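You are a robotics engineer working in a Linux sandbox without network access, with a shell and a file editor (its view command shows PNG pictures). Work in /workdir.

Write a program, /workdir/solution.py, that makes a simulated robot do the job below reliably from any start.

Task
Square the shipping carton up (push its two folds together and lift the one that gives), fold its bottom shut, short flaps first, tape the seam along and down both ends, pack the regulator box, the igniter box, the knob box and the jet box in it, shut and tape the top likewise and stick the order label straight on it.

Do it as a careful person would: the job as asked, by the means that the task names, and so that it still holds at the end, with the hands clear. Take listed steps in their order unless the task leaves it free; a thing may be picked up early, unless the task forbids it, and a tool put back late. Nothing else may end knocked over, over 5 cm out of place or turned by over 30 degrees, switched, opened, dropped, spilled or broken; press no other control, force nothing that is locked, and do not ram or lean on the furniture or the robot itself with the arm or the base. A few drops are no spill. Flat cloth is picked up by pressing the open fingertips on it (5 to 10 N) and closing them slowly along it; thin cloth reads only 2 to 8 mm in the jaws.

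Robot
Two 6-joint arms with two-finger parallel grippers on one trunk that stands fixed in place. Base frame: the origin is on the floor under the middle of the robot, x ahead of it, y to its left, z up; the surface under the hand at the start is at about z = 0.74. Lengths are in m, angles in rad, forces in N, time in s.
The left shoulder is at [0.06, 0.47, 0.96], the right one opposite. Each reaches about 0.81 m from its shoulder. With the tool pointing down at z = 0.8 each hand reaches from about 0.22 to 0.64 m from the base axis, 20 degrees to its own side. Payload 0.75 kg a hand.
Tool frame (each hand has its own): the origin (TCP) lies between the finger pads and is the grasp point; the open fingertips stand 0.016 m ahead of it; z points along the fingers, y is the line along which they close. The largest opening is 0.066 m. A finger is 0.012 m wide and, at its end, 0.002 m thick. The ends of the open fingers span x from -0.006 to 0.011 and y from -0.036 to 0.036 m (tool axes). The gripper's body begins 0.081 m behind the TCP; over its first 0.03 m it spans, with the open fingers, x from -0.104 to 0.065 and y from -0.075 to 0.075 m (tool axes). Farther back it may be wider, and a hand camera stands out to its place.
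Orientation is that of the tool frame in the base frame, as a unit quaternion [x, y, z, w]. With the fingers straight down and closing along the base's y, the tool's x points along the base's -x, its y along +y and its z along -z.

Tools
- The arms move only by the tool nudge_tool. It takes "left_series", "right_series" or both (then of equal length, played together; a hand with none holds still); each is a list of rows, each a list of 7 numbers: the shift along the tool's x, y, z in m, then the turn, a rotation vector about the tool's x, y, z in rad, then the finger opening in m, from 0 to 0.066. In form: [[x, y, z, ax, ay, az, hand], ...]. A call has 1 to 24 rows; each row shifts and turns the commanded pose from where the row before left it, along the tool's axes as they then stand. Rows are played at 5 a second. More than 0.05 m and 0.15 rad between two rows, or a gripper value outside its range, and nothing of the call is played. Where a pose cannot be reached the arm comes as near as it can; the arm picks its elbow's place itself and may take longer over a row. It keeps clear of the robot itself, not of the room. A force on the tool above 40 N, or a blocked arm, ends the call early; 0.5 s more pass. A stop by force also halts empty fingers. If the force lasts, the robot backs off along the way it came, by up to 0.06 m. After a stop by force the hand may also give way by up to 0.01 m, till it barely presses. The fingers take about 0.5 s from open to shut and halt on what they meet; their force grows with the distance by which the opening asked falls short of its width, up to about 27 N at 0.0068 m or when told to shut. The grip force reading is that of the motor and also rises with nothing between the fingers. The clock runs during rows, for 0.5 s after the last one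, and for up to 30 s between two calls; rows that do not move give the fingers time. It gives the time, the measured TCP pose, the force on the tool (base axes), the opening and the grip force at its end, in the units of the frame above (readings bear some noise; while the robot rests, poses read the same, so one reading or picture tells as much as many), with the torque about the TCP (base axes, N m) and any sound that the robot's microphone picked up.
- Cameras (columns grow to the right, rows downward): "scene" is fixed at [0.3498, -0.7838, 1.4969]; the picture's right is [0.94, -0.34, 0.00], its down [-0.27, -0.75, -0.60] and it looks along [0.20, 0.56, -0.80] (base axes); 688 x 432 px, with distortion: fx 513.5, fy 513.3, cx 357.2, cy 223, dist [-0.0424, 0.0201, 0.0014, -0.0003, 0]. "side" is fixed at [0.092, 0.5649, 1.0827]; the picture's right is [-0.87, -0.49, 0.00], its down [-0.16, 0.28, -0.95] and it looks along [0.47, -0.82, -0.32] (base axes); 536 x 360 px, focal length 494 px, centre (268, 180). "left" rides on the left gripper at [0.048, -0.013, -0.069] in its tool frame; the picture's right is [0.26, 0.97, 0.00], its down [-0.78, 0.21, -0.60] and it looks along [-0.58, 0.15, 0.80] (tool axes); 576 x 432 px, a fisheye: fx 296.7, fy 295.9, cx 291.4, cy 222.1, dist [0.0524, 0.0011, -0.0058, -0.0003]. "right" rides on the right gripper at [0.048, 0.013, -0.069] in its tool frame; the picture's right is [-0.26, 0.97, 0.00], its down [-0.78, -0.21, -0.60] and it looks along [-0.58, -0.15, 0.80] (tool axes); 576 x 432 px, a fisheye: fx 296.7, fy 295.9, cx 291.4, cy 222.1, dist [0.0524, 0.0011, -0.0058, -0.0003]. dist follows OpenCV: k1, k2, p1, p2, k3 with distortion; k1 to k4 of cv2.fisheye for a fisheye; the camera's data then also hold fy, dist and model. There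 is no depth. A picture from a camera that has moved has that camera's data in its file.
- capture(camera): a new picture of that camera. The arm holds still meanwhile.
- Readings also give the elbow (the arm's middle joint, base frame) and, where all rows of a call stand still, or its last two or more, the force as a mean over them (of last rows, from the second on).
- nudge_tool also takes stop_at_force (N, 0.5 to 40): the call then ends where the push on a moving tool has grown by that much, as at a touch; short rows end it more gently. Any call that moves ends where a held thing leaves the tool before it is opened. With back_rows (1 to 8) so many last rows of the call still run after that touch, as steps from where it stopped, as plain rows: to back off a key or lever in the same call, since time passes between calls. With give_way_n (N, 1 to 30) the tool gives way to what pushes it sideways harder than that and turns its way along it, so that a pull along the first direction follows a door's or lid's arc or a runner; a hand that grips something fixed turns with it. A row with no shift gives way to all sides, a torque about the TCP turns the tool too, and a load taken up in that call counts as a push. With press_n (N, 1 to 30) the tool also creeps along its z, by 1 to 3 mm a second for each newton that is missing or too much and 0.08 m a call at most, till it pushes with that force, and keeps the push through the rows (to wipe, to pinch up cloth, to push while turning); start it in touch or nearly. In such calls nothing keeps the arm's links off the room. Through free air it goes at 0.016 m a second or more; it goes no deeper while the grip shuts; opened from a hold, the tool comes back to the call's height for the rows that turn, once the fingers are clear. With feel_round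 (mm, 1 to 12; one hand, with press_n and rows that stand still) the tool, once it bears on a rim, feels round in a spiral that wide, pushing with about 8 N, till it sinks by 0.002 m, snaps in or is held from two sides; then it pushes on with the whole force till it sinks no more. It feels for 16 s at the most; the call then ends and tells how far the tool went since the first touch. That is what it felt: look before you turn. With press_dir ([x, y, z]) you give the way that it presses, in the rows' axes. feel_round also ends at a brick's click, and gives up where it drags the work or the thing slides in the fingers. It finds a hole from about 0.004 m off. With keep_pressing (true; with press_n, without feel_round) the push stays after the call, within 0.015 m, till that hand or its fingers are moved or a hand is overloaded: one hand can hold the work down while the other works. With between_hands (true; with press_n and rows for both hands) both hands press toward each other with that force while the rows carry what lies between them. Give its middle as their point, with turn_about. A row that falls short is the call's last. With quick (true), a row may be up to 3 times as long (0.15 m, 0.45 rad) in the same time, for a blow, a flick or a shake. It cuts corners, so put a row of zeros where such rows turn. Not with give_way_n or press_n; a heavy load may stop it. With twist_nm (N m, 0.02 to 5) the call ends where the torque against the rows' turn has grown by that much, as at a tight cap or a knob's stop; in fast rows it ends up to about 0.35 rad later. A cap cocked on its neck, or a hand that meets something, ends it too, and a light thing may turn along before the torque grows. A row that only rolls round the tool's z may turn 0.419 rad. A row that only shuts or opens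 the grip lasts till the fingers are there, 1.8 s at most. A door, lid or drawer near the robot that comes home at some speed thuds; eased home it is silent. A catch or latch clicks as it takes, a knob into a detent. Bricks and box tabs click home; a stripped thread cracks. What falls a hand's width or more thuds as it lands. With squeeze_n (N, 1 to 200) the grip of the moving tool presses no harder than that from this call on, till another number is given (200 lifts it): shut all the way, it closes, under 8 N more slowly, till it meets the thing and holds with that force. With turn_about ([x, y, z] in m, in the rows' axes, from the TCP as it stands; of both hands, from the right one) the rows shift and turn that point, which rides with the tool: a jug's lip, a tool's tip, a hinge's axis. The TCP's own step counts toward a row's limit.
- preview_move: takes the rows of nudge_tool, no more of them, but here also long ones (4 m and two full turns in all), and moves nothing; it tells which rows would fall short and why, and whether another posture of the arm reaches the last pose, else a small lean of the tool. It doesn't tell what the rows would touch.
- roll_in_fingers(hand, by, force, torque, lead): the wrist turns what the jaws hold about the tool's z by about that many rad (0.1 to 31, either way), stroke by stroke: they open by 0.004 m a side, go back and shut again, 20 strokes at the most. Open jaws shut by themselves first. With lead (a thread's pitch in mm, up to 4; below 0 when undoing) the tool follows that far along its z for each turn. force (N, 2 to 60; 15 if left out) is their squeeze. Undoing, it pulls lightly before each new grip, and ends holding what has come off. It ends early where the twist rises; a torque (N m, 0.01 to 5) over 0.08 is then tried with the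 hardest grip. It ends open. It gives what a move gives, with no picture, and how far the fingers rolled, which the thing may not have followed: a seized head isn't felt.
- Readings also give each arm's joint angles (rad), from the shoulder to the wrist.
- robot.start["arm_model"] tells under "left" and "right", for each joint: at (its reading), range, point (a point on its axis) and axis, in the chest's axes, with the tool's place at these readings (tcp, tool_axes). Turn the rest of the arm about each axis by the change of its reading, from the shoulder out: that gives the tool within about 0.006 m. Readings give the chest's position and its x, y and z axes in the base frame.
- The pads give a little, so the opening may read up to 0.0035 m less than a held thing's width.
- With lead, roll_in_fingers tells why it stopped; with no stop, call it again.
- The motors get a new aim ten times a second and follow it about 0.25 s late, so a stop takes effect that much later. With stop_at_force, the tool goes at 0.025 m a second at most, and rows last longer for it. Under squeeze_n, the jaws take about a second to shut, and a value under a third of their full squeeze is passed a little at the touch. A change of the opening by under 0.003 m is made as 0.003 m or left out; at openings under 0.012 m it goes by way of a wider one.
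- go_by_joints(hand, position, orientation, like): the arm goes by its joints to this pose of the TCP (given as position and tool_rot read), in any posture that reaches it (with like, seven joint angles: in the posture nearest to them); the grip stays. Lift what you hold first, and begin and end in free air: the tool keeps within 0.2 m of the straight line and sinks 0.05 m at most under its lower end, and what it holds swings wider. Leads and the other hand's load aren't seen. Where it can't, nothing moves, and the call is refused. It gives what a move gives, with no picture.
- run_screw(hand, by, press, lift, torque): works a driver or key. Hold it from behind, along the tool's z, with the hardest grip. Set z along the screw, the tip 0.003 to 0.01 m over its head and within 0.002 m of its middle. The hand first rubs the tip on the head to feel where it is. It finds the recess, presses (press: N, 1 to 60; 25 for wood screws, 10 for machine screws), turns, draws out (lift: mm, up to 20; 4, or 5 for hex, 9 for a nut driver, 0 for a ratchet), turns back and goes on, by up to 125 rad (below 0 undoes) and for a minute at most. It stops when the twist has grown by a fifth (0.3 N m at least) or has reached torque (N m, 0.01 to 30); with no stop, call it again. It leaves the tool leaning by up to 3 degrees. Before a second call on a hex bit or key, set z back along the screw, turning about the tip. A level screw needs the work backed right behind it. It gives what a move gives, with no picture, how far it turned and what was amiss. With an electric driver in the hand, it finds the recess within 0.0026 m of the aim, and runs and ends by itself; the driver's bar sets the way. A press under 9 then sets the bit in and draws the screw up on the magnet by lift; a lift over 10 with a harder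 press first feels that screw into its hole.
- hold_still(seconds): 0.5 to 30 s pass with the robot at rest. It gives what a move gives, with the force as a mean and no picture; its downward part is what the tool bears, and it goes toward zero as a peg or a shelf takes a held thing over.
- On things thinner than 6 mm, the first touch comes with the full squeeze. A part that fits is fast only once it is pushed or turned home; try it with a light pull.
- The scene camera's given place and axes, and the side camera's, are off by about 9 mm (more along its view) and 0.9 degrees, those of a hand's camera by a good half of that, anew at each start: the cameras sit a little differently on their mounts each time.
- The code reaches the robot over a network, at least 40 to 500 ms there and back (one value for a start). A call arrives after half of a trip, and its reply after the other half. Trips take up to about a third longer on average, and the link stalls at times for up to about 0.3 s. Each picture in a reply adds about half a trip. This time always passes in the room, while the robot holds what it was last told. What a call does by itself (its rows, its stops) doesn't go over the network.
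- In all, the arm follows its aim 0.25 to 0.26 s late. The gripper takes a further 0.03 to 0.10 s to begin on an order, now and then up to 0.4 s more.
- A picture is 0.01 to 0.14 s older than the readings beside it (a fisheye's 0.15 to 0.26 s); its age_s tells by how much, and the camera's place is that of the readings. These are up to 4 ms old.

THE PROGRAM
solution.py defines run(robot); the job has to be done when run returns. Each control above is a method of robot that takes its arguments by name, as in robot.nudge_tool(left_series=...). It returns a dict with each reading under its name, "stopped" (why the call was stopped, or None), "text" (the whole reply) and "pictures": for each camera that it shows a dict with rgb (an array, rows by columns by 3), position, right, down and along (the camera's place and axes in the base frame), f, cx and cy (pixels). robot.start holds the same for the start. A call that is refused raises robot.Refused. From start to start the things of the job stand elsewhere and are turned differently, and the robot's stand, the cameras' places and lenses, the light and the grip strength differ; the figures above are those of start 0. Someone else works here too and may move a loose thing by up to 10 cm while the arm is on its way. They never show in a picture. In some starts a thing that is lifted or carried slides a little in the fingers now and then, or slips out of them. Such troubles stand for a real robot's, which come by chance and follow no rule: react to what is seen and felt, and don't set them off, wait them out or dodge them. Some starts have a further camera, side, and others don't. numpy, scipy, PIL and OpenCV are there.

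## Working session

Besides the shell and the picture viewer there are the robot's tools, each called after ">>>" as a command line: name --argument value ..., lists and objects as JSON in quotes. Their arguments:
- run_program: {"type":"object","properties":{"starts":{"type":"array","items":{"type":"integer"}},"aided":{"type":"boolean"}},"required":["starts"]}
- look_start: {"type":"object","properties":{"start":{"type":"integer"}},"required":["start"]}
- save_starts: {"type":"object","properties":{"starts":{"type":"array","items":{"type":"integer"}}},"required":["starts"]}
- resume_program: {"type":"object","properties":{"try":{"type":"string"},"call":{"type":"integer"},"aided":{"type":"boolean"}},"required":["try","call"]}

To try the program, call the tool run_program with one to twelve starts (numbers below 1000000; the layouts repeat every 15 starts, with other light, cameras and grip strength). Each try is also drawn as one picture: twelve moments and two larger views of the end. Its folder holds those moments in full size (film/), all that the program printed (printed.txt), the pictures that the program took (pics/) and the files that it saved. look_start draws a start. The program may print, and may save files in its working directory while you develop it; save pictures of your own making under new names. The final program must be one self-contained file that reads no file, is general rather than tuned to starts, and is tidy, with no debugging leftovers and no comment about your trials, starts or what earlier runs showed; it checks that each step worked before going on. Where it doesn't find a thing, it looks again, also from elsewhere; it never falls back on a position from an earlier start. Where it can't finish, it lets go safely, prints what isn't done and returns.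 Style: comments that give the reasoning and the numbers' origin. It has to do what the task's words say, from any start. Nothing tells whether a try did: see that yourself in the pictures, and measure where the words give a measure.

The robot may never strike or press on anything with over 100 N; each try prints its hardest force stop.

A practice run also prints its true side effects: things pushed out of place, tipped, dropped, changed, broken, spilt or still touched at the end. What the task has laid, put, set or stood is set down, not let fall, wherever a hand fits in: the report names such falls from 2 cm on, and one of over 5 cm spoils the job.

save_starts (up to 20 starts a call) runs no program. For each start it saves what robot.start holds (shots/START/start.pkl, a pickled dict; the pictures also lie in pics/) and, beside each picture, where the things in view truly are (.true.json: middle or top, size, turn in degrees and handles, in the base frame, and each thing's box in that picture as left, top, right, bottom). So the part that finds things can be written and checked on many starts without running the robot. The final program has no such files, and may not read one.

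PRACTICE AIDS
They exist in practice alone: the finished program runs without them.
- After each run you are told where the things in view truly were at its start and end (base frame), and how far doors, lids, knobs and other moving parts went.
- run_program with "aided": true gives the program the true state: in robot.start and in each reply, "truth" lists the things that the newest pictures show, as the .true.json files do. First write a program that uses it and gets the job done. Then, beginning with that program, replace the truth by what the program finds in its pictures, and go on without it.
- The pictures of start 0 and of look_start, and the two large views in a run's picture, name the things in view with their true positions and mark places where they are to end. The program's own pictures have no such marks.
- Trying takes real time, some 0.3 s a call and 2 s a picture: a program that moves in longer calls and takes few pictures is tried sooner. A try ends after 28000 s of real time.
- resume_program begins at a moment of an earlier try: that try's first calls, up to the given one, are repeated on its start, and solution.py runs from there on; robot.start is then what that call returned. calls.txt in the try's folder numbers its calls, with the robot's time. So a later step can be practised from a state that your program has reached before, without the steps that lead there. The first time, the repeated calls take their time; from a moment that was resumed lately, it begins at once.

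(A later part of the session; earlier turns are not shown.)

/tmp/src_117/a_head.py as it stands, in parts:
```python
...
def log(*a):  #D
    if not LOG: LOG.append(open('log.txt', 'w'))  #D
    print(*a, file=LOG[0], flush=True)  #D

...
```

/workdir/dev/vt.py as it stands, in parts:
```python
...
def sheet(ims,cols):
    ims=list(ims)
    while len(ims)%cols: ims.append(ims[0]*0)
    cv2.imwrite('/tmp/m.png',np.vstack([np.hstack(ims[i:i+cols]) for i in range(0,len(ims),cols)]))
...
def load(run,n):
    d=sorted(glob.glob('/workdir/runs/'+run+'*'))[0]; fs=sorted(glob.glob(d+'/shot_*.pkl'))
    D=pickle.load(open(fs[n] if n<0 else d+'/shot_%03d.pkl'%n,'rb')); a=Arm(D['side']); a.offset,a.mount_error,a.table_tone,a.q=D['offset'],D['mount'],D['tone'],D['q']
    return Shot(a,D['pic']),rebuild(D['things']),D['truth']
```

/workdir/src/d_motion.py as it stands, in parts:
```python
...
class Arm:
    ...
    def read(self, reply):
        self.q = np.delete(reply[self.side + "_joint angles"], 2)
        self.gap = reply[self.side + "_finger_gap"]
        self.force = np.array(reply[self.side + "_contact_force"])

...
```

```bash
cd /workdir && sed -n 150,372p src/d_motion.py; cat src/y_run.py
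```

```text
    """The robot ended a move early."""


class Rig:
    """Both arms, and the things that they have to keep clear of."""

    def __init__(self, robot):
        self.robot, self.heard = robot, ""
        self.things, self.packed, self.fixed = {}, {}, ROOM
        self.front = self.edge = None   # where the table ends toward the robot and toward its left
        self.gun_home = None            # where the tape gun was first taken from
        self.strip_whole = False        # whether the last strip of tape was heard to go on in one piece
        self.left, self.right = self.arms = Arm("left"), Arm("right")
        self.truth = {}  #D
        self.call("hold_still", seconds=0.5)
        for arm in self.arms:
            arm.restart()

    def call(self, name, **arguments):
        reply = getattr(self.robot, name)(**arguments)
        self.debug(reply)  #D
        self.heard += " ".join(re.findall(r"heard:.*", reply["text"]))
        if "left_joint angles" in reply:
            for arm in self.arms:
                arm.read(reply)
        return reply

    def play(self, chains, touching=()):
        """Lead arms along joint postures, together, 24 rows to a call. Arms in 'touching' are meant to press."""
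        before = {arm: arm.q.copy() for arm in chains}
        first, pushes, count = 0, 0, max(map(len, chains.values())) + 1
        while first < count:
            steps = range(first, min(first + 24, count))
            series = {arm.side + "_series": arm.rows([chains[arm][min(i, len(chains[arm]) - 1)] for i in steps])
                      if arm in chains else arm.still(len(steps)) for arm in self.arms}
            reply = self.call("nudge_tool", **series)
            stop = reply["stopped"] or "out of reach" in reply["text"] and "a pose was out of reach"
            first += len(steps)
            if stop:
                self.report(chains, reply)  #D
                log(*[l[:300] for l in reply["text"].split("\n") if "reach" in l or "stopped" in l], [a.q.round(2) for a in chains])  #D
                for arm in self.arms:
                    arm.restart()
                # The robot also stops when a flap that merely slid between the fingers comes out of them,
                # and when friction in the joints adds to an intended push and the sum reads 40 N.
                row, pushes = re.search(r"row ([1-9]\d*)", stop), pushes + ("force" in stop)
                slid = "left the tool" in stop and not any(arm.held for arm in self.arms)
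                pushed = "force" in stop and touching
                for arm in self.arms:
                    if "left the tool" in stop and f"{arm.side} hand" in stop:
                        arm.held, arm.load = None, ()
                if not row or pushes > 3 or not (slid or pushed):
                    raise Stopped(stop)
                first = steps[0] + int(row[1]) + (4 if pushed else 0)
        self.report(chains, reply)  #D
        for arm in chains:
            if arm not in touching:
                arm.settle(before[arm])

    def follow(self, paths, touching=()):
        """Lead hands along equally many poses, a row to each; more where a joint would have to turn fast."""
        for _ in range(4):
            paths = {arm: path if arm.held or arm.postures(path, arm.aim_q) else list(map(arm.eased, path))
                     for arm, path in paths.items()}
            chains = {arm: arm.postures(path, arm.aim_q) for arm, path in paths.items()}
            if not all(chains.values()):
                log("NO CHAIN", [(a.side, a.aim_q, p[0][0], p[-1][0]) for a, p in paths.items() if not chains[a]])  #D
                raise Trouble("a hand cannot follow its path")
            turns = [np.abs(np.diff([arm.aim_q, *chains[arm][0]], axis=0)).max(1) for arm in paths]
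            fast = np.max(turns, axis=0) > 0.25
            if not fast.any():
                break
            paths = {arm: [p for a, b, more in zip([arm.aim] + path, path, fast) for p in between(a, b, count=1 + more)]
                     for arm, path in paths.items()}
        self.play({arm: chain[0] for arm, chain in chains.items()}, touching)

    def go(self, goals, step=0.02, touching=(), exact=False):
        """Move hands straight to poses. With 'exact', a miss of over 2 mm is taken out afterwards."""
        count = max(len(between(arm.aim, goal, step)) for arm, goal in goals.items())
        self.follow({arm: between(arm.aim, goal, count=count) for arm, goal in goals.items()}, touching)
        if exact and any(np.linalg.norm(arm.pose[0] - goal[0]) > 0.002 for arm, goal in goals.items()):
            self.go(goals, step, touching)

    def shift(self, moves, **how):
        self.go({arm: (arm.aim[0] + move, arm.aim[1]) for arm, move in moves.items()}, **how)

    def jaws(self, gaps):
        """Open or shut jaws. Three rows last 0.6 s, a little more than their whole stroke takes."""
        for arm, gap in gaps.items():
            arm.grip = gap
        reply = self.call("nudge_tool", **{arm.side + "_series": arm.still(3) for arm in self.arms})
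        log("jaws", [(a.side[0], round(a.gap * 1000, 1)) for a in gaps], reply["stopped"] or "")  #D
        if reply["stopped"]:
            for arm in self.arms:
                arm.restart()

    def grasp(self, arm, thing, thinnest, thickest, load=()):
        """Shut the jaws and check by their opening that the thing is between them."""
        self.jaws({arm: 0})
        if not thinnest <= arm.gap <= thickest:
            raise Trouble(f"the {thing.name} was not gripped")
        arm.held, arm.load = thing, load

    def release(self, arm, gap):
        arm.held, arm.load = None, ()
        self.jaws({arm: min(gap, OPEN)})

    def back_off(self, *arms):
        """After a mishap: lower what is still held until it rests on something, let go, and draw the hands away."""
        for arm in arms:
            with suppress(Trouble):
                while arm.held and TABLE < arm.aim[0][2] > arm.pose[0][2] - 0.012:
                    self.shift({arm: -Z * 0.012}, step=0.004, touching=[arm])
            self.release(arm, arm.gap + 0.02)
        for arm in arms:
            with suppress(Trouble):
                # Up first: a hand that still presses would drag along what it touches.
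                self.go({arm: offset(arm.pose, Z * 0.01)}, 0.01)
                self.go({arm: offset(arm.aim, Z * 0.01, 0.05)}, 0.01)
                out = level(arm.aim[0] - SHOULDER[arm.side])
                self.shift({arm: Z * max(1.03 - arm.aim[0][2], 0) - unit(out) * max(np.linalg.norm(out) - 0.52, 0)})
        self.rest(*arms)

    def faces(self, *skip):
        skip += self.left.held, self.right.held
        return np.concatenate([self.fixed] + [t.solid() for t in self.things.values() if t not in skip])

    def other(self, arm):
        return self.arms[arm is self.left]

    def room(self, arm):
        """A function that gives how far this arm, in a posture, is from the things and the other arm."""
        faces, others = self.faces(), self.other(arm).balls(self.other(arm).q)

        def free(q):
            balls = arm.balls(q)
            return min(clearance(balls, faces), spacing(balls, others), body_clearance(balls))
        return free

    def travel(self, arm, goal):
        """Go to a posture through free air, joint by joint, arching over or round what is in the way."""
        if spacing(arm.balls(goal), self.other(arm).balls(self.other(arm).q)) < 0.015:
            self.rest(self.other(arm))
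        start, free = arm.aim_q, self.room(arm)
        s, straightest = np.linspace(0, 1, 25), min(0.4, start[2], goal[2]) - 0.001
        # 3 cm of room cover the calibration's error and the lag; near its ends the way may have as little as they do.
        need = np.minimum(0.03, np.minimum(free(start) + 0.2 * s, free(goal) + 0.2 * (1 - s)) - 0.004)
        best = -np.inf, None
        for arch in sorted(product((0, -0.3), np.arange(0, -0.9, -0.1), (0, 0.3, -0.3)), key=np.linalg.norm):
            def path(s, arch=arch):
                return start + np.outer(s, goal - start) + np.outer(np.sin(np.pi * s), [*arch, 0, 0, 0])
            margin = min(min(free(q) - n, q[2] - straightest, 3 - q[2]) for q, n in zip(path(s), need))
            best = max(best, (margin, path), key=lambda b: b[0])
            if margin >= 0:
                break
        log("travel", arm.side, goal.round(1), np.round(arch, 1), round(best[0], 3))  #D
        if best[0] < -0.025:
            raise Trouble(f"no free way for the {arm.side} arm")
        fine = best[1](np.linspace(0, 1, 121))
        poses = [forward(arm.side, q) for q in fine]
        # The way is cut into rows that keep well within a row's limits.
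        cost = np.cumsum([0] + [max(np.linalg.norm(b[0] - a[0]) / 0.035, np.linalg.norm(rotvec(a[1].T @ b[1])) / 0.13,
                                    np.abs(k - q).max() / 0.15)
                                for a, b, q, k in zip(poses, poses[1:], fine, fine[1:])])
        marks = np.linspace(0, cost[-1], int(cost[-1]) + 3)[1:]
        self.play({arm: best[1](np.interp(marks, cost + np.arange(121) * 1e-9, np.linspace(0, 1, 121)))})
        if np.abs(arm.q - goal).max() > 0.3:
            raise Trouble(f"the {arm.side} arm ended in another posture")

    def choose(self, arm, options):
        """Of options (cost, poses, tag), take the cheapest that the arm can follow.
        Returns its tag and the posture to begin in. A wrist that is straight or bent backward counts extra."""
        best = np.inf, None, None
        for cost, poses, tag in sorted(options, key=lambda option: option[0]):
            if cost >= best[0]:
                break
            for chain in arm.postures(through(poses, 0.03, 0.15)):
                backward, straight = chain[0][4] < 0, np.abs(chain[:, 4]).min() < 0.2
                total = cost + 0.02 * np.abs(chain[0] - arm.q).sum() + 0.5 * backward + straight
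                best = min(best, (total, tag, chain[0]), key=lambda b: b[0])
        if best[2] is None:
            raise Trouble(f"the {arm.side} hand cannot reach")
        return best[1:]

    def approach(self, arm, options, gap):
        """Choose among options, go to the first pose with the jaws at 'gap', and return the tag."""
        tag, q = self.choose(arm, options)
        arm.grip = gap
        self.travel(arm, q)
        return tag

    def rest(self, *arms):
        for arm in arms:
            if np.abs(arm.q - REST).max() > 0.1:
                self.travel(arm, REST)

    def look(self, arm):
        """A picture from where the hand is, once the soft joints have come to rest."""
        self.call("hold_still", seconds=0.5)
        picture = self.call("capture", camera=arm.side)["pictures"][arm.side]
        self.keep(arm, picture)  #D
        return Shot(arm, picture)

    def view(self, arm, eye, target, roll=0):
        """A picture of a target from about 'eye', with the hand rolled about so far from its easy posture."""
        arm.grip = OPEN
        free, options = self.room(arm), []
        # The fingers fill the picture's lower half, so the target is put 13 degrees above the middle.
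        own = frame([-0.39, 0.1 * arm.sign, 0.914], Y)
        for back, extra in product((0, 0.04, 0.08, 0.12), (0, 25, -25, 50, -50)):
            place = eye + unit(SHOULDER[arm.side] + Z * 0.2 - eye) * back
            gaze = unit(target - place)
            R = turn(gaze, roll + extra) @ frame(gaze, left_of(place - SHOULDER[arm.side])) @ own.T
            pose = place - R @ [0.048, -0.013 * arm.sign, -0.069], R   # the camera's stated place on the hand
            options += [(back + abs(extra) / 500, q[0]) for q in arm.postures([pose]) if q[0][4] > 0.2]
        for _, q in sorted(options, key=lambda option: option[0]):
            if free(q) > 0.025:
                self.travel(arm, q)
                return self.look(arm)
        raise Trouble(f"the {arm.side} camera finds no place to look from")

    def debug(self, r):  #D
        self.clock = r.get("clock", getattr(self, "clock", 0))  #D
# ------------------------------------------------------------------ the job

def given(*functions, **arguments):
    """A step and its check, with the same arguments filled in."""
    return [partial(function, **arguments) for function in functions]


# Each step with the check that looks whether it has worked. A check also brings the things' poses up to date.
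JOB = [("find the things", survey, lambda rig: rig.edge is not None),
       ("make room", make_room, has_room),
       ("square the carton", square_up, squared),
       ("stand it bottom up", stand_up, stands),
       ("place it for taping", *given(carry, stands_at, spot=taping_spot)),
       ("fold the short bottom flaps", shut_short_flaps, short_flaps_in),
       ("shut and tape the bottom", seal, sealed),
       ("turn the carton over", turn_over, is_upright),
       ("place it for packing", *given(carry, stands_at, spot=packing_spot)),
       ("open its top wide", splay_long_flaps, long_flaps_out),
       *[(f"pack the {name}", *given(pack, packed, name=name)) for name in PACKING],
       ("place it for taping again", *given(carry, stands_at, spot=taping_spot)),
       ("fold the short top flaps", shut_short_flaps, short_flaps_in),
       ("shut and tape the top", seal, sealed),
       ("stick the label on", stick_label, labelled),
       ("put the tape gun back", return_gun, gun_at_home)]
ATTEMPTS = 8   # One thing may well slip or be moved several times over.


def attempt(rig, name, action):
    """What an action returns, or None after a mishap, from which the hands draw back."""
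    try:
        return action(rig)
    except Trouble as trouble:
        print(f"Mishap in '{name}': {trouble}")
        log("MISHAP", trouble)  #D
        rig.back_off(*rig.arms)
        return None


def accomplish(rig, name, step, check):
    """Do a step until its check holds. Things may be moved or slip meanwhile, so a mishap only leads to a new look."""
    done = False
    for _ in range(ATTEMPTS):
        if done is not None:   # If the look itself went wrong, only that is repeated.
            attempt(rig, name, step)
        done = attempt(rig, name, check)
        if done:
            return
        log("AGAIN", name); print("again:", name)  #D
    raise Trouble(f"it did not work in {ATTEMPTS} attempts")


def run(robot):
    """Do the job. Where a step cannot be done: say what is left, set down what is held and draw back."""
    rig = Rig(robot)
    first = rig.resume()  #D
    for i, entry in enumerate(JOB):
        if not first <= i <= LAST: continue  #D
        log("STEP", i, entry[0])  #D
        try:
            accomplish(rig, *entry)
        except (Trouble, robot.Refused) as trouble:
            print(f"Gave up: {trouble}. Not done:", "; ".join(name for name, _, _ in JOB[i:]))
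            log("TROUBLE", trouble)  #D
            with suppress(Trouble, robot.Refused):
                rig.back_off(*rig.arms)
            return
        rig.save(i)  #D
    rig.rest(*rig.arms)
RESUME, LAST = None, 99  #D
```

```bash
cd /workdir && cat > /tmp/v.py <<'E'
exec(open('/workdir/dev/vt.py').read())
ims=[]
for n in (31,32,33,34):
    s,things,T=load('146_start1072',n)
    ims.append(cv2.resize(np.clip(s.rgb[...,::-1],0,255).astype(np.uint8),None,fx=0.9,fy=0.9))
sheet(ims,2)
E
python3 /tmp/v.py; cat src/g_flaps.py; grep -n -A60 "^def examine" src/e_survey.py; cat runs/146_start1072/printed.txt | tail -30 | cut -c1-250
```

```text
# ------------------------------------------------------------ folding flaps
# A flap bent to an angle comes back to about 0.7 of it less 19 degrees. The empty carton slides
# at a touch, so opposite flaps are always folded together, the left hand taking those at +t and +v.

def short_flap_pose(carton, arm, angle, radius, roll, across=0.0):
    """The hand with its outer fingertip behind its short flap, 'radius' from the hinge."""
    out = carton.t * arm.sign
    point = carton.at(0.119 * arm.sign, across * arm.sign, -0.005) + (Z * cos(angle) - out * sin(angle)) * radius
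    return arm.eased(tipped(point, frame(-out * sin(roll) - Z * cos(roll), out, carton.v), arm.grip, out))


def long_flap_axes(carton, arm, roll, lean):
    """The hands lean apart along the seam, and by 'roll' away from it."""
    out, side = carton.v * arm.sign, carton.t * arm.sign
    return frame(-out * sin(roll) - (Z * cos(lean) + side * sin(lean)) * cos(roll), out, -side)


def long_flap_pose(carton, arm, angle, radius, roll=10, lean=35, stagger=1):
    """The hand with its outer fingertip behind its long flap, 'radius' from the hinge.
    Staggered along the seam by 6 cm, the hands can pass each other."""
    out, hinge = carton.v * arm.sign, carton.at(stagger * (0.03 * arm.sign - 0.018), 0.087 * arm.sign, -0.002)
    point = hinge + (Z * cos(angle) - out * sin(angle)) * radius
    return arm.eased(tipped(point, long_flap_axes(carton, arm, roll, lean), arm.grip, out))


def sweep(rig, arms, pose, first, last):
    """Lead hands through pose(arm, angle) from one angle to another."""
    angles = np.linspace(first, last, int(abs(last - first) / 4) + 2)
    rig.follow({arm: [pose(arm, angle) for angle in angles] for arm in arms}, arms)
    rig.state(last)  #D


def hover(rig, arms, pose, angles, gap):
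    """Bring hands down to the first of their poses, in postures that reach them all."""
    for arm in arms:
        arm.grip = gap
        poses = [pose(arm, angle) for angle in angles]
        rig.approach(arm, [(0, [arm.eased(offset(poses[0], Z * 0.06))] + poses, None)], gap)
    rig.go({arm: pose(arm, angles[0]) for arm in arms}, exact=True)


def fold_short_flaps(rig):
    """Fold both short flaps in. Going down between the long flaps they square the tube;
    where it is askew, they are pushed nearer to its sharp corners, which helps."""
    carton = rig.things["carton"]
    last = {rig.left: 120, rig.right: 100 if carton.upright else 120}   # The goods lie under the right one.

    def pose(arm, angle):
        angle = min(angle, last[arm])
        return short_flap_pose(carton, arm, angle, np.interp(angle, (90, 120), (0.066, 0.04)),
                               np.interp(angle, (80, 125), (30, 15)), (carton.pose[3] - 90) * 0.001)

    hover(rig, rig.arms, pose, range(-12, 121, 11), 0.04)
    sweep(rig, rig.arms, pose, -10, 50)
    sweep(rig, rig.arms, pose, 50, 120)
    sweep(rig, rig.arms, pose, 120, 45)
    rig.go({arm: arm.eased(offset(arm.aim, Z * 0.05)) for arm in rig.arms})
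    carton.pose[[3, 5, 7]] = 90, 0.7 * last[rig.left] - 19, 0.7 * last[rig.right] - 19


def crease_short_flaps(rig, arms):
    """Pinch short flaps back against the inside of their walls. They then stay down by themselves."""
    carton = rig.things["carton"]

    def pose(arm, depth):
        out = carton.t * arm.sign
        point = carton.at(0.132 * arm.sign, -0.015, -0.005 - depth)
        return arm.eased(tipped(point, frame(-out * sin(5) - Z * cos(5), out, carton.v), arm.grip, out))

    def pinch(gap, depth=0.035):
        for arm in arms:
            arm.grip = gap
        rig.go({arm: pose(arm, depth) for arm in arms}, 0.002 if gap < 0.064 else 0.006, arms)
        rig.state(gap)  #D

    hover(rig, arms, pose, (-0.045, 0.035), 0.064)
    # One finger goes down outside the wall; the other pushes the flap down and draws it back, to about 160 degrees.
    for gap in (0.064, 0.045, 0.03, 0.02, 0.014):
        pinch(gap)
    if max(arm.gap for arm in arms) > 0.028:   # The goods are in its way. Held for long, it sets at a lesser angle.
        log("STALLED crease")  #D
        rig.call("hold_still", seconds=30)
    pinch(0.064)
    pinch(0.064, -0.09)
    carton.pose[[6 - arm.sign for arm in arms]] = 87


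def shut_short_flaps(rig):
    fold_short_flaps(rig)
    crease_short_flaps(rig, [rig.left] if rig.things["carton"].upright else rig.arms)


def short_flaps_in(rig):
    """Seen from its end of the carton, a short flap that has stayed up fills the gap between the long ones."""
    carton = rig.things["carton"]
    folded = carton.altered([5, 7], (87, 51 if carton.upright else 87))
    carton, _ = examine(rig, folded)
    for arm in rig.arms:
        index = 6 - arm.sign
        shot = rig.view(arm, carton.at(0.27 * arm.sign, -0.02, 0.09), carton.at(0.1 * arm.sign, 0, 0.02))
        down, up = (shot.silhouette(shot.pixels(carton.altered(index, a).rim())) for a in (folded.pose[index], 5))
        share = shot.colour("card")[up > down].sum() / ((up > down).sum() + 100)
        log("   flap", index, round(share, 2), (up > down).sum())  #D
        carton.pose[index] = 5 if share > 0.5 else folded.pose[index]
    return carton.pose[[5, 7]].min() > 30


def splay_long_flaps(rig):
    """Bend the long flaps outward, to make room for the hand that packs. Pushes in one line do not turn the carton."""
    carton = rig.things["carton"]

    def pose(arm, angle):
        return long_flap_pose(carton, arm, angle, 0.062, 0, 25, 0)

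    hover(rig, rig.arms, pose, range(14, -60, -12), 0)
    sweep(rig, rig.arms, pose, 14, -58)
    sweep(rig, rig.arms, pose, -58, -5)
    rig.shift({arm: Z * 0.08 for arm in rig.arms})
    carton.pose[[4, 6]] = -22   # to which they come back from 58 degrees


def long_flaps_out(rig):
    carton = rig.things["carton"]
    return examine(rig, carton.altered([4, 6], -22), carton.altered([4, 6], 0))[0].pose[[4, 6]].max() < -10


def fold_long_flaps(rig):
    """Fold the long flaps over the short ones, and leave the left hand holding both down."""
    carton, (left, right) = rig.things["carton"], rig.arms
    # The fingertips come down just outside the flaps' edges, and to 24 mm below them.
    folds = {arm: min(carton.pose[5 - arm.sign], 0) for arm in rig.arms}
    starts = {arm: np.array([FLAP * cos(fold) - 0.022, FLAP * sin(fold) - 0.013]) for arm, fold in folds.items()}
    first = min(map(bearing, starts.values()))

    def pose(arm, angle):
        start = bearing(starts[arm])
        radius = np.interp(angle, (start, 0, 40, 90), (np.linalg.norm(starts[arm]), 0.066, 0.066, 0.053))
        return long_flap_pose(carton, arm, max(angle, start), radius)

    def fold(arms, gap):
        """If a short flap has risen by over 10 degrees, the long one jams on its edge before 25 degrees.
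        That leaves the hand 0.02 or more short at 40 degrees; it goes back before it would pierce the card."""
        hover(rig, arms, pose, np.linspace(first, 98, 12), gap)
        sweep(rig, arms, pose, first + 4, 40)
        log("fold lag", [round(np.linalg.norm(arm.pose[0] - pose(arm, 40)[0]) * 1000) for arm in arms])  #D
        if any(np.linalg.norm(arm.pose[0] - pose(arm, 40)[0]) > 0.025 for arm in arms):
            sweep(rig, arms, pose, 40, first)
            rig.back_off(*rig.arms)
            examine(rig, carton)
            shut_short_flaps(rig)
            raise Trouble("a long flap has jammed")
        sweep(rig, arms, pose, 40, 98)

    def holding_down(arm, up):
        return arm.eased(tipped(carton.at(-0.072, -0.045, up), long_flap_axes(carton, arm, 0, 45)))

    def holding_shut(arm, up):
        return tipped(carton.at(0.012, 0.004, up), long_flap_axes(carton, arm, 0, 35))

    if carton.pose[[4, 6]].min() > 80:   # A faulty strip of tape holds them already.
        hover(rig, [left], holding_shut, (0.02, -0.016), OPEN)
        return rig.go({left: holding_shut(left, -0.016)}, 0.008, [left])
    if carton.upright:
        # The right short flap cannot be creased over the goods. So the right hand holds it down on them until
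        # the first long flap lies on it. Either hand's push keeps the carton from sliding under the other's.
        hover(rig, [right], holding_down, (0.06, -0.04), 0)
        rig.go({right: holding_down(right, -0.04)}, 0.006, [right])
        rig.state()  #D
        fold([left], 0)
        rig.go({right: offset(right.aim, Z * 0.06, 0.06)}, 0.01)
        carton.pose[[4, 7]] = 90
        fold([right], 0)
    else:
        fold(rig.arms, 0.04)
    for left.grip, roll in ((0.02, 10), (0.04, 10), (OPEN, 10), (OPEN, 0))[2 * (not carton.upright):]:
        rig.go({left: long_flap_pose(carton, left, 98, 0.053, roll)}, 0.004, [left])
    rig.go({right: offset(right.aim, Z * 0.03, 0.08)})
    rig.go({left: holding_shut(left, -0.016)}, 0.008, [left])
    rig.state()  #D
    carton.pose[4:] = 90
162:def examine(rig, *guesses):
163-    """Look at the opened carton from both sides, and again from elsewhere if need be.
164-    Of some guesses at its state, the one that fits best is taken as the carton. Returns it and the shots."""
165-    middle = guesses[0].faces().mean((0, 1))
166-    for back, aside, height in ((0.1, 0.24, 0.27), (0.16, 0.2, 0.33), (0.02, 0.28, 0.3)):
167-        shots = [rig.view(arm, middle + [-back, aside * arm.sign, height], middle) for arm in rig.arms]
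168-        scores = [locate(shots, guess) for guess in guesses]
169-        log("   scores", np.round(scores))  #D
170-        if max(scores):
171-            carton = guesses[np.argmax(scores)]
172-            rig.things["carton"] = refit_long_flaps(shots, carton) if isinstance(carton, Carton) else carton
173-            log("   flaps", rig.things["carton"].pose[3:].round())  #D
174-            rig.state("truth")  #D
175-            return rig.things["carton"], shots
176-    raise Trouble("the carton is not to be made out")
177-
178-
Mishap in 'place it for taping': the right hand cannot reach
again: place it for taping
Mishap in 'place it for taping': the right hand cannot reach
again: place it for taping
Mishap in 'place it for taping': the right hand cannot reach
again: place it for taping
Mishap in 'place it for taping': the right hand cannot reach
again: place it for taping
Mishap in 'place it for taping': the right hand cannot reach
again: place it for taping
Mishap in 'place it for taping': the right hand cannot reach
again: place it for taping
Mishap in 'place it for taping': the right hand cannot reach
again: place it for taping
Mishap in 'place it for taping': the right hand cannot reach
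again: place it for taping
Gave up: it did not work in 8 attempts. Not done: place it for taping; fold the short bottom flaps; shut and tape the bottom; turn the carton over; place it for packing; open its top wide; pack the regulator box; pack the igniter box; pack the knob b
```

View /tmp/m.png

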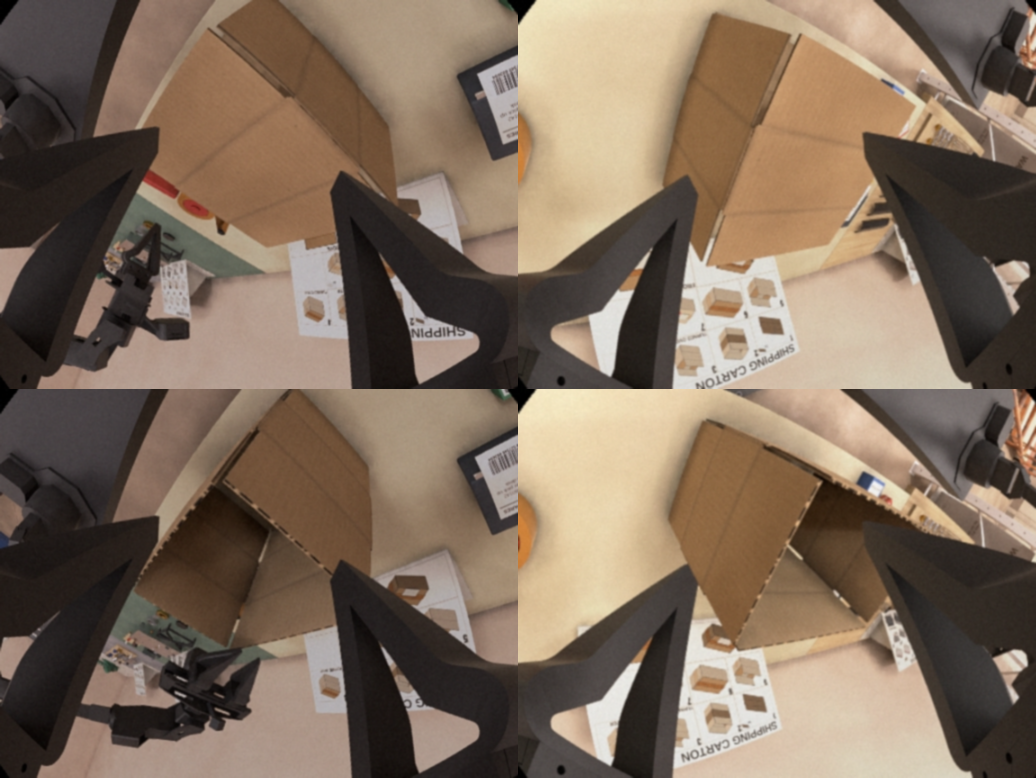

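```bash
cd /workdir && sed -n 136,162p src/e_survey.py; sed -n 178,230p src/e_survey.py; sed -n 125,330p src/b_vision.py; grep -n -A75 "^class Carton" src/c_models.py
```

```text
    views = (0.07, 0, 0.3, 0), (0.05, 0.1, 0.36, 90), (0.1, -0.12, 0.34, -90), (0, 0, 0.4, 170)
    for back, aside, height, roll in views:
        shots.append(rig.view(arm, middle + toward * back + left_of(toward) * aside + Z * height, middle, roll))
        if locate(shots[-1:], thing) or len(shots) > 1 and locate(shots, thing):
            return shots[-1]
    raise Trouble(f"the {thing.name} is not to be seen")


def cover(shots, carton):
    """How much card its outline takes in. Other colours count little against it, as sheen pales the card's inside."""
    return sum((shot.colour("card") - 0.2 * shot.lit)[shot.silhouette(shot.pixels(carton.rim())) > 0].sum()
               for shot in shots)


def refit_long_flaps(shots, carton):
    """A long flap may have been bent farther than a fit can follow, so other angles are tried for each.
    Edge-on it fits at many, so it is believed to be bent farther only if that takes in 100 more pixels of card."""
    for index in (4, 6):
        options = [carton] + [carton.altered(index, angle) for angle in range(-60, 61, 15)]
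        merits = [merit(refine(shots, option, (6, 3))) * (1.1 if option is carton else 1) for option in options]
        best = options[np.argmax(merits)]
        if abs(best.pose[index]) < abs(carton.pose[index]) or cover(shots, best) > cover(shots, carton) + 100:
            carton = best
    return carton


def examine(rig, *guesses):


    def outline(self, thing, pose=None):
        """Which of a thing's edge points lie on its outline here, their pixels and outward normals."""
        rim = self.pixels(thing.rim(pose))
        mask = self.silhouette(rim)
        along = np.gradient(rim, axis=2)
        normal = (along / (np.linalg.norm(along, axis=-1, keepdims=True) + 1e-9))[..., ::-1] * [1, -1]
        ahead, behind = sample(mask, rim + 2 * normal) > 127, sample(mask, rim - 2 * normal) > 127
        good = (ahead != behind) & (rim > 4).all(-1) & (rim < np.array(mask.shape[::-1]) - 5).all(-1)
        good[:, :, [0, -1]] = False
        index, rim = np.flatnonzero(good), rim.reshape(-1, 2)
        index = index[np.unique(np.round(rim[index] / 4), axis=0, return_index=True)[1]]
        return index, rim[index], np.where(ahead[..., None], -normal, normal).reshape(-1, 2)[index]

    def straddle(self, thing, width, pose=None):
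        """Points (2, n, 3) that lie 'width' inside and outside a thing's outline; 60 pairs at the most."""
        index, pixels, normals = self.outline(thing, pose)
        thin = slice(None, None, len(index) // 60 + 1)
        points = thing.rim(pose).reshape(-1, 3)[index[thin]]
        out = self.rays(pixels[thin] + normals[thin]) - self.rays(pixels[thin])
        out *= width / np.linalg.norm(out, axis=1, keepdims=True)
        return np.array([points - out, points + out])

    def contrast(self, thing, pairs):
        """For sets of such points: the share of pairs with the thing's colour inside and another outside."""
        if pairs.shape[2] < 8:
            return np.zeros(len(pairs))
        pixels, own = self.pixels(pairs), self.colour(thing.colour)
        other = (1 - own) * (1 if thing.colour == "paper" else self.lit)
        return (sample(own, pixels[:, 0]) * sample(other, pixels[:, 1])).sum(1) / max(pairs.shape[2], 30)

    def overlaps(self, thing, poses):
        """For poses of a convex thing: how well (0 to 1) its silhouette matches the hull of the patch of its colour
        that the middle one touches."""
        masks = [self.silhouette(self.pixels(thing.rim(pose))) > 0 for pose in poses]
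        patches = cv2.connectedComponents(np.uint8(self.colour(thing.colour) > 0.5))[1]
        touched = np.flatnonzero(np.bincount(patches[masks[len(masks) // 2]])[1:] > 200) + 1
        hull = np.zeros(patches.shape, np.uint8)
        if len(touched):
            cv2.fillConvexPoly(hull, cv2.convexHull(cv2.findNonZero(np.uint8(np.isin(patches, touched)))), 1)
        return np.array([(hull & mask).sum() / (hull | mask).sum() for mask in masks])

    def edges(self, thing, pixels, normals, reach):
        """Along each normal: the offset in pixels at which the thing's colour ends, and how clearly."""
        steps, rows = np.arange(-reach - 5, reach + 6), np.arange(len(pixels))
        line = pixels[:, None] + normals[:, None] * steps[:, None]
        own, rgb = sample(self.colour(thing.colour), line), sample(self.rgb, line)

        def mean(values, first, last):
            return np.mean([values[:, 5 + d:6 + d + 2 * reach] for d in range(first, last + 1)], axis=0)

        jump = mean(rgb, -3, -2) - mean(rgb, 2, 3)
        size = np.linalg.norm(jump, axis=-1)
        score = mean(own, -4, -2) * (1 - mean(own, 2, 5)) * size / (size + 10) * (1 - 0.3 * (steps[5:-5] / reach)**2)
        if thing.colour != "paper":  # An edge against black is a finger, except on the black label feeder.
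            score *= mean(sample(self.lit, line), 3, 5)
        best = score.argmax(1)
        profile = np.einsum("nkc,nc->nk", rgb[rows[:, None], best[:, None] + np.arange(1, 10)], jump[rows, best])
        slope = np.maximum(-np.diff(profile), 0)**3 + 1e-9
        return steps[5 + best] + slope @ (np.arange(8) - 3.5) / slope.sum(1), score[rows, best]


class Thing:
    """A model made of flat faces. Its pose is x, y, a heading in degrees and any further shape values."""

    def __init__(self, name, colour, shape, pose, z=TABLE, detail=12, swing=40, bulk=np.zeros((0, 4, 3)), heart=None):
        self.name, self.colour, self.shape, self.z, self.detail = name, colour, shape, z, detail
        self.pose, self.swing = np.array(pose, float), swing   # swing: how far a search tries other headings
        self.bulk, self.heart = bulk, heart   # parts of other colours; where its own is densest, if not in the middle

    @property
    def centre(self):
        return level(self.pose, self.z)

    @property
    def axes(self):
        return turn(Z, self.pose[2])

    def altered(self, index, values):
        """A copy with some values of the pose changed."""
        other = copy.copy(self)
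        other.pose = self.pose.copy()
        other.pose[index] = values
        return other

    def faces(self, pose=None):
        pose = self.pose if pose is None else pose
        return self.shape(*pose[3:]) @ turn(Z, pose[2]).T + level(pose, self.z)

    def solid(self):
        return np.concatenate([self.faces(), self.bulk @ self.axes.T + self.centre])

    def rim(self, pose=None):
        faces, s = self.faces(pose), np.linspace(0, 1, self.detail)[:, None]
        return faces[:, :, None] * (1 - s) + np.roll(faces, -1, 1)[:, :, None] * s


def seek(shots, thing, spot, heart, step):
    """Try poses that put a thing's heart within five steps of a spot, and keep the one with the best contrast."""
    radius = np.linalg.norm((thing.shape(*thing.pose[3:]) - heart)[..., :2], axis=-1).max()
    shifts = grid(np.arange(-5, 6) * step, np.arange(-5, 6) * step, 0).reshape(-1, 1, 1, 3)
    best = 0, thing.pose
    turns = int(np.radians(thing.swing) * radius / step) + 1   # so many that its far end moves by a step each time
    for course in thing.pose[2] + np.linspace(-1, 1, 2 * turns + 1) * thing.swing:
        pose = np.array([*(spot - turn(Z, course) @ heart)[:2], course, *thing.pose[3:]])
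        score = sum(shot.contrast(thing, shot.straddle(thing, 0.8 * step, pose) + shifts) for shot in shots)
        if score.max() > best[0]:
            best = score.max(), pose + np.pad(shifts[score.argmax(), 0, 0, :2], (0, len(pose) - 2))
    thing.pose = best[1]


def align(shot, things):
    """Turn a camera whose arm is not yet calibrated (it may be 7 degrees off) onto the known things."""
    place, axes = shot.camera()
    tilts = np.radians(np.arange(-7, 7.1))
    turns = np.array(list(product(tilts, tilts, tilts[1::2]))) @ axes.T
    matrices = Rotation.from_rotvec(turns).as_matrix()[:, None]
    score = 0
    for thing in things:
        pairs = shot.straddle(thing, 0.016 * np.linalg.norm(thing.centre - place))   # about one step of 1 degree wide
        score = score + shot.contrast(thing, place + (pairs - place) @ matrices)
    if np.max(score) > 0.3:
        shot.slack[:] = turns[score.argmax()]
    return np.max(score) > 0.3


def adjust(pairs, unknowns, reaches=(8, 4, 3)):
    """Move the unknowns until each thing's outline lies on the edges in its shots.

    pairs: (shot, thing). unknowns: (array to change in place, its likely value, its spread).
    reaches: how many pixels far the edges are sought in each round of least squares.
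    Returns for each pair the count of points that fit and the count that the robot does not hide."""
    slots = [(array, i, np.broadcast_to(likely, array.shape)[i], np.broadcast_to(spread, array.shape)[i])
             for array, likely, spread in unknowns for i in range(len(array))]
    for reach in reaches:
        rows, misfit, tally = [np.eye(len(slots))], [[(a[i] - likely) / spread for a, i, likely, spread in slots]], []
        for shot, thing in pairs:
            index, pixels, normals = shot.outline(thing)
            if len(index) < 8:
                tally.append((0, 0))
                continue
            offset, clear = shot.edges(thing, pixels, normals, reach)
            fits = (clear > 0.2) & (np.abs(offset) < 2)
            tally.append((fits.sum(), (fits | (sample(shot.lit, pixels - 3 * normals) > 0.5)).sum()))
            # Errors of neighbouring points go together, so each counts as good to 3 pixels only.
            weight = np.sqrt(clear * (clear > 0.2) / (1 + (3 * offset / reach)**2)) / 3
            slopes = np.zeros((len(index), len(slots)))
            for j, (array, i, _, spread) in enumerate(slots):
                if any(array is a for a in (thing.pose, shot.slack, shot.arm.offset, shot.arm.mount_error)):
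                    array[i] += 1e-3 * spread
                    slopes[:, j] = ((shot.pixels(thing.rim().reshape(-1, 3)[index]) - pixels) * normals).sum(1) / 1e-3
                    array[i] -= 1e-3 * spread
            rows.append(slopes * weight[:, None])
            misfit.append(-offset * weight)
        change = np.linalg.lstsq(np.vstack(rows), -np.concatenate(misfit), rcond=None)[0]
        for (array, i, _, spread), d in zip(slots, change):
            array[i] += d * spread
    return np.array(tally)


def loose(thing):
    """A thing's pose as an unknown for adjust(), hardly tied to its present value."""
    return thing.pose, thing.pose.copy(), [0.03, 0.03, 15, 4, 6, 6, 6, 6][:len(thing.pose)]


def refine(shots, thing, reaches=(8, 4, 3)):
    """Fit a thing's pose. Returns the share of its visible outline that fits, and how many points do."""
    fits, shown = adjust([(shot, thing) for shot in shots], [loose(thing)], reaches).sum(0)
    return fits / max(shown, 1), fits


def find(shots, thing, zone):
    """Look for a thing anywhere in a zone (x from, to, y from, to): where its colour is densest,
    the outline is tried. Returns what refine() gives for the best place."""
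    faces = thing.shape(*thing.pose[3:])
    low, high = faces.min((0, 1)), faces.max((0, 1))
    size, start = (high - low)[:2].min(), thing.pose.copy()
    heart = (low + high) / 2 if thing.heart is None else thing.heart
    points = grid(np.arange(*zone[:2], 0.005), np.arange(*zone[2:], 0.005), thing.z + heart[2])
    votes = sum(sample(shot.colour(thing.colour), shot.pixels(points)) for shot in shots)
    votes = cv2.GaussianBlur(votes, (0, 0), 0.35 * size / 0.005, borderType=cv2.BORDER_CONSTANT)
    best = (0, 0), start
    for _ in range(3):
        peak = points.reshape(-1, 3)[votes.argmax()]
        if votes.max() < 0.08 or best[0][0] > 0.7:
            break
        votes[np.linalg.norm(points - peak, axis=-1) < 0.6 * size] = 0
        thing.pose, step = start.copy(), np.clip(size / 16, 0.004, 0.012)
        seek(shots, thing, peak, heart, step)
        fit = refine(shots, thing, (12, 8, 4, 3) if step > 0.006 else (6, 4, 3))
        best = max(best, (fit, thing.pose.copy()), key=lambda b: b[0][0] * b[0][1])
    thing.pose = best[1]
    return best[0]


def calibrate(shots, things, slack):
    """Fit the arms' joint offsets, their cameras' mounts and the things' poses to all shots at once.

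    The spreads are the robot's stated errors. Each shot may turn by 'slack' (rad) on its own account."""
    arms = list(dict.fromkeys(shot.arm for shot in shots))
    unknowns = ([(arm.offset, 0, np.radians([0.7, 0.5, 0.5, 2.5, 2.5, 2.5])) for arm in arms]
                + [(arm.mount_error, 0, [0.008] * 3 + [0.0035] * 3) for arm in arms]
                + [(shot.slack, 0, slack) for shot in shots if slack] + [loose(thing) for thing in things])
    tally = adjust(list(product(shots, things)), unknowns, (10, 6) if slack > 0.005 else (5, 3))
    return tally.reshape(len(shots), -1, 2)

47:class Carton(Thing):
48-    """The squared carton: upright on its shut bottom, or bottom up on the edges of its top flaps.
49-    After place and heading, its pose holds the walls' angle and the folds of the four upper flaps.
50-
51-    t runs along the seam toward the robot's left, v across it, away from the robot."""
52-
53-    def __init__(self, upright, place, course, angle=90, flaps=(0, 0, 0, 0)):
54-        self.upright = upright
55-        super().__init__("carton", "card", self.sides, [*place[:2], course, angle, *flaps],
56-                         TABLE + HINGE_LONG + (0.002 if upright else FLAP), detail=20)
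57-
58-    def sides(self, angle, *upper):
59-        return sleeve(angle, [90 * self.upright] * 4, upper)
60-
61-    def solid(self):
62-        """Splayed flaps are measured to 12 degrees only, and a touch from above tips the empty carton over."""
63-        folds = self.pose[[4, 6]]
64-        wider = self.altered([4, 6], np.where(folds < -8, np.minimum(folds - 6, -32), folds))
65-        return np.concatenate([self.faces(), wider.faces()])
66-
67-    @property
68-    def t(self):
69-        return heading(self.pose[2])
70-
71-    @property
72-    def v(self):
73-        return -left_of(self.t)
74-
75-    def at(self, along=0.0, across=0.0, up=0.0):
76-        """A point measured from the middle of the shut upper face."""
77-        return (self.centre + self.t * along - heading(self.pose[2] + self.pose[3]) * across
78-                + Z * (HINGE_LONG + 0.0025 + up))
79-
80-
81-# The goods: the colour of each box, and its length, width and height as it stands with its label up.
82-BOXES = {"regulator box": ("blue", (0.090, 0.055, 0.038)), "igniter box": ("red", (0.085, 0.045, 0.030)),
83-         "knob box": ("green", (0.052, 0.052, 0.038)), "jet box": ("yellow", (0.050, 0.040, 0.026))}
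84-
85-
86-class Box(Thing):
87-    """One of the boxes to pack. Its heading is that of its longer side; 'up' tells which of its measures is upright."""
88-
89-    def __init__(self, name, up=2):
90-        colour, measures = BOXES[name]
91-        self.size = (*np.delete(measures, up), measures[up])
92-        self.symmetry = 90 if self.size[0] == self.size[1] else 180
93-        super().__init__(name, colour, self.sides, [0, 0, 0], swing=self.symmetry / 2)
94-
95-    def sides(self):
96-        return cuboid(np.multiply(self.size, (-0.5, -0.5, 0)), np.multiply(self.size, (0.5, 0.5, 1)))
97-
98-
99-LABEL_HALF, LABEL_Z = np.array([0.057, 0.038]), TABLE + 0.075   # a 4.5 x 3 inch label, at the feeder's height
100-
101-
102-def label_shape():
103-    return np.array([[[i * LABEL_HALF[0], j * LABEL_HALF[1], 0] for i, j in ((-1, -1), (1, -1), (1, 1), (-1, 1))]])
104-
105-
106-# The label lies on a black feeder and sticks out of its front by 24 mm.
107-FEEDER = cuboid((-0.033, -0.06, TABLE - LABEL_Z), (0.085, 0.06, 0))
108-
109-HUB = np.array([0.035, 0.011, 0])         # the middle of the tape gun's roll, which is 54 mm in radius
110-ROLLER = np.array([0.1415, -0.0505, 0])   # its pressing roller, 12 mm in radius
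111-
112-
113-# How the gun can lie. For each roll about its length: how steeply it rises to the head, and how high its middle is.
114-GUN_RESTS = {0: (0, 0.029), 180: (3.7, 0.027), -90: (22, 0.05), 90: (7, 0.045)}
115-
116-
117-class Gun(Thing):
118-    """The tape gun; x runs from the handle to the head and z along the roll's hub. Only its red parts are fitted:
119-    the handle and the hub's upper face, of which the steel frame leaves only a crescent if the gun lies hub down."""
120-
121-    def __init__(self, roll=0, swing=90):
122-        (rise, height), hub = GUN_RESTS[roll], HUB + Z * 0.025 * cos(roll)
```

```bash
cd /workdir && python3 - <<'E'
import glob,re,collections
# flaps estimates per step
for f in sorted(glob.glob('runs/1[2-4]*/log.txt')):
    step=None
    for l in open(f):
        if l.startswith('STEP'): step=int(l.split()[1])
        m=re.match(r'\s*flaps \[(.*)\]',l)
        if m:
            v=[float(x) for x in m[1].split()]
            lo=v[1],v[3]
            exp={3:0,4:0,5:0,7:0,8:0,9:-22,10:-22,11:-22,12:-22,13:-22,14:-22,15:-22,6:90,16:90,17:90}.get(step)
            if exp is not None and max(abs(x-exp) for x in lo)>16: print(f.split('/')[1],step,v)
E
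```

```text
Traceback (most recent call last):
  File "<stdin>", line 10, in <module>
IndexError: list index out of range
```

```bash
cd /workdir && python3 - <<'E'
import glob,re,collections
n=0
for f in sorted(glob.glob('runs/1[0-4]*/log.txt')):
    step=None; shots=[]
    for l in open(f):
        if l.startswith('STEP'): step=int(l.split()[1])
        if l.startswith('shot'): shots.append(int(l.split()[1]))
        m=re.match(r'\s*flaps \[(.*)\]',l)
        if m:
            v=[float(x) for x in m[1].split()]
            if len(v)<5: continue
            n+=1
            lo=v[1],v[3]
            exp={3:0,4:0,5:0,7:0,8:0,9:-22,10:-22,11:-22,12:-22,13:-22,14:-22,15:-22,6:90,16:90,17:90}.get(step)
            if exp is not None and max(abs(x-exp) for x in lo)>20: print(f.split('/')[1],step,shots[-2:],v)
print(n)
E
```

```text
103_start15 6 [48, 49] [87.0, 55.0, 90.0, 57.0, 90.0]
103_start15 6 [57, 58] [88.0, 55.0, 90.0, 56.0, 90.0]
103_start15 6 [66, 67] [87.0, 55.0, 90.0, 56.0, 90.0]
103_start15 6 [75, 76] [88.0, 55.0, 90.0, 57.0, 90.0]
103_start15 6 [84, 85] [88.0, 55.0, 90.0, 57.0, 90.0]
103_start22 16 [121, 122] [93.0, 56.0, 90.0, 57.0, 90.0]
109_start32 3 [32, 33] [99.0, 30.0, 2.0, 2.0, 1.0]
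110_start42 3 [32, 33] [90.0, 45.0, 2.0, 2.0, -0.0]
111_start48 6 [50, 51] [91.0, 55.0, 90.0, 42.0, 90.0]
111_start48 6 [55, 56] [89.0, 56.0, 90.0, 53.0, 90.0]
111_start48 7 [68, 69] [89.0, 88.0, 90.0, 90.0, 89.0]
111_start48 7 [70, 71] [89.0, 88.0, 88.0, 90.0, 89.0]
111_start48 7 [72, 73] [89.0, 88.0, 88.0, 88.0, 88.0]
111_start48 7 [74, 75] [89.0, 88.0, 87.0, 89.0, 89.0]
111_start48 7 [76, 77] [89.0, 88.0, 86.0, 87.0, 89.0]
111_start48 7 [78, 79] [89.0, 88.0, 87.0, 87.0, 89.0]
111_start48 7 [80, 81] [89.0, 88.0, 87.0, 87.0, 89.0]
111_start48 7 [82, 83] [89.0, 88.0, 87.0, 87.0, 88.0]
111_start50 3 [36, 37] [89.0, 46.0, 1.0, 1.0, -0.0]
111_start50 4 [38, 39] [87.0, 46.0, 2.0, -0.0, -1.0]
111_start52 6 [44, 45] [91.0, 56.0, 90.0, 56.0, 90.0]
112_start48 7 [68, 69] [88.0, 89.0, 85.0, 89.0, 90.0]
121_start1034 16 [85, 86] [88.0, 2.0, 91.0, -16.0, 90.0]
121_start1034 16 [97, 98] [88.0, 3.0, 90.0, -5.0, 90.0]
121_start1034 16 [101, 102] [88.0, 3.0, 90.0, -18.0, 90.0]
121_start1034 16 [105, 106] [88.0, 3.0, 90.0, -18.0, 91.0]
121_start1034 16 [109, 110] [88.0, 3.0, 90.0, -18.0, 91.0]
121_start1034 16 [113, 114] [88.0, 3.0, 90.0, -18.0, 91.0]
121_start1034 16 [117, 118] [88.0, 3.0, 90.0, -18.0, 90.0]
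121_start1034 16 [121, 122] [88.0, 3.0, 90.0, -18.0, 91.0]
122_start1034 16 [85, 86] [88.0, 2.0, 91.0, -16.0, 90.0]
122_start1034 16 [95, 96] [87.0, 4.0, 90.0, -18.0, 90.0]
122_start1034 16 [99, 100] [88.0, 2.0, 90.0, -18.0, 91.0]
122_start1034 16 [103, 104] [88.0, 3.0, 90.0, -18.0, 90.0]
122_start1034 16 [107, 108] [88.0, 3.0, 90.0, -18.0, 90.0]
122_start1034 16 [111, 112] [88.0, 3.0, 90.0, -18.0, 90.0]
122_start1034 16 [115, 116] [88.0, 3.0, 90.0, -18.0, 91.0]
122_start1034 16 [119, 120] [88.0, 3.0, 90.0, -18.0, 91.0]
125_start1034 16 [85, 86] [88.0, 1.0, 88.0, -17.0, 58.0]
125_start1034 16 [87, 88] [89.0, 2.0, 91.0, -18.0, 90.0]
126_start1034 16 [85, 86] [88.0, 1.0, 88.0, -19.0, 58.0]
126_start1034 16 [87, 88] [89.0, 3.0, 90.0, -17.0, 90.0]
131_start1036 6 [40, 41] [89.0, 1.0, 87.0, 0.0, 87.0]
131_start1036 6 [46, 47] [88.0, 55.0, 90.0, 55.0, 90.0]
131_start1036 6 [50, 51] [89.0, 55.0, 90.0, 57.0, 90.0]
131_start1036 7 [61, 62] [89.0, 95.0, 90.0, 86.0, 90.0]
131_start1036 16 [110, 111] [93.0, -24.0, 88.0, -22.0, 58.0]
131_start1036 16 [117, 118] [93.0, 56.0, 90.0, 56.0, 90.0]
131_start1036 16 [121, 122] [92.0, 56.0, 90.0, 57.0, 89.0]
131_start1047 6 [40, 41] [88.0, -2.0, 87.0, -1.0, 87.0]
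131_start1047 6 [47, 48] [88.0, 55.0, 90.0, 56.0, 90.0]
131_start1047 6 [51, 52] [89.0, 55.0, 90.0, 56.0, 90.0]
131_start1047 6 [68, 69] [88.0, 55.0, 90.0, 55.0, 90.0]
131_start1047 6 [72, 73] [89.0, 55.0, 90.0, 56.0, 90.0]
131_start1047 6 [89, 90] [89.0, 55.0, 90.0, 55.0, 90.0]
131_start1047 6 [93, 94] [89.0, 55.0, 90.0, 56.0, 90.0]
131_start1047 6 [110, 111] [89.0, 55.0, 90.0, 55.0, 90.0]
131_start1047 6 [114, 115] [90.0, 55.0, 90.0, 55.0, 90.0]
131_start1047 6 [131, 132] [89.0, 56.0, 90.0, 55.0, 90.0]
131_start1047 6 [135, 136] [89.0, 55.0, 90.0, 55.0, 90.0]
131_start1047 6 [152, 153] [89.0, 55.0, 90.0, 55.0, 90.0]
131_start1047 6 [156, 157] [90.0, 55.0, 90.0, 55.0, 90.0]
131_start1047 6 [173, 174] [89.0, 55.0, 90.0, 55.0, 90.0]
131_start1047 6 [177, 178] [89.0, 54.0, 90.0, 55.0, 90.0]
131_start1047 6 [194, 195] [88.0, 55.0, 90.0, 55.0, 90.0]
131_start1058 6 [38, 39] [89.0, 0.0, 87.0, -3.0, 88.0]
131_start1058 6 [45, 46] [88.0, 55.0, 90.0, 55.0, 90.0]
131_start1058 6 [49, 50] [89.0, 56.0, 90.0, 56.0, 91.0]
131_start1058 7 [62, 63] [88.0, 91.0, 87.0, 90.0, 89.0]
131_start1058 16 [100, 101] [93.0, -24.0, 88.0, -24.0, 55.0]
131_start1058 16 [107, 108] [93.0, 56.0, 90.0, 56.0, 90.0]
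131_start1058 16 [111, 112] [93.0, 56.0, 90.0, 56.0, 89.0]
131_start1059 6 [47, 48] [89.0, -1.0, 87.0, -0.0, 88.0]
131_start1059 6 [54, 55] [88.0, 54.0, 90.0, 55.0, 90.0]
131_start1059 6 [58, 59] [90.0, 54.0, 90.0, 54.0, 90.0]
131_start1059 7 [69, 70] [89.0, 89.0, 91.0, 91.0, 90.0]
131_start1059 16 [107, 108] [92.0, -24.0, 88.0, -22.0, 56.0]
131_start1059 16 [114, 115] [92.0, 55.0, 90.0, 56.0, 90.0]
131_start1059 16 [118, 119] [92.0, 55.0, 90.0, 56.0, 90.0]
132_start1047 6 [45, 46] [88.0, 55.0, 90.0, 55.0, 90.0]
132_start1047 6 [49, 50] [89.0, 55.0, 90.0, 56.0, 90.0]
132_start1058 6 [40, 41] [88.0, 55.0, 90.0, 54.0, 90.0]
132_start1058 6 [44, 45] [89.0, 55.0, 90.0, 54.0, 90.0]
137_start1058 6 [41, 42] [88.0, 55.0, 90.0, 54.0, 90.0]
137_start1058 6 [45, 46] [89.0, 55.0, 90.0, 54.0, 90.0]
142_start1062 7 [58, 59] [88.0, 85.0, 91.0, 89.0, 90.0]
146_start1069 7 [50, 51] [88.0, 93.0, 87.0, 89.0, 90.0]
146_start1072 3 [33, 34] [88.0, 1.0, 2.0, 60.0, -2.0]
146_start1072 4 [35, 36] [88.0, 1.0, 3.0, 60.0, -1.0]
146_start1072 4 [37, 38] [88.0, 2.0, 2.0, 60.0, -0.0]
146_start1072 4 [39, 40] [89.0, 2.0, 2.0, 60.0, -0.0]
146_start1072 4 [41, 42] [88.0, 2.0, 2.0, 60.0, -1.0]
146_start1072 4 [43, 44] [88.0, 2.0, 2.0, 60.0, -3.0]
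146_start1072 4 [45, 46] [88.0, 2.0, 2.0, 60.0, -2.0]
146_start1072 4 [47, 48] [89.0, 2.0, 3.0, 60.0, -1.0]
146_start1072 4 [49, 50] [89.0, 2.0, 3.0, 59.0, -0.0]
146_start1075 7 [54, 55] [88.0, 90.0, 90.0, 94.0, 90.0]
1802
```

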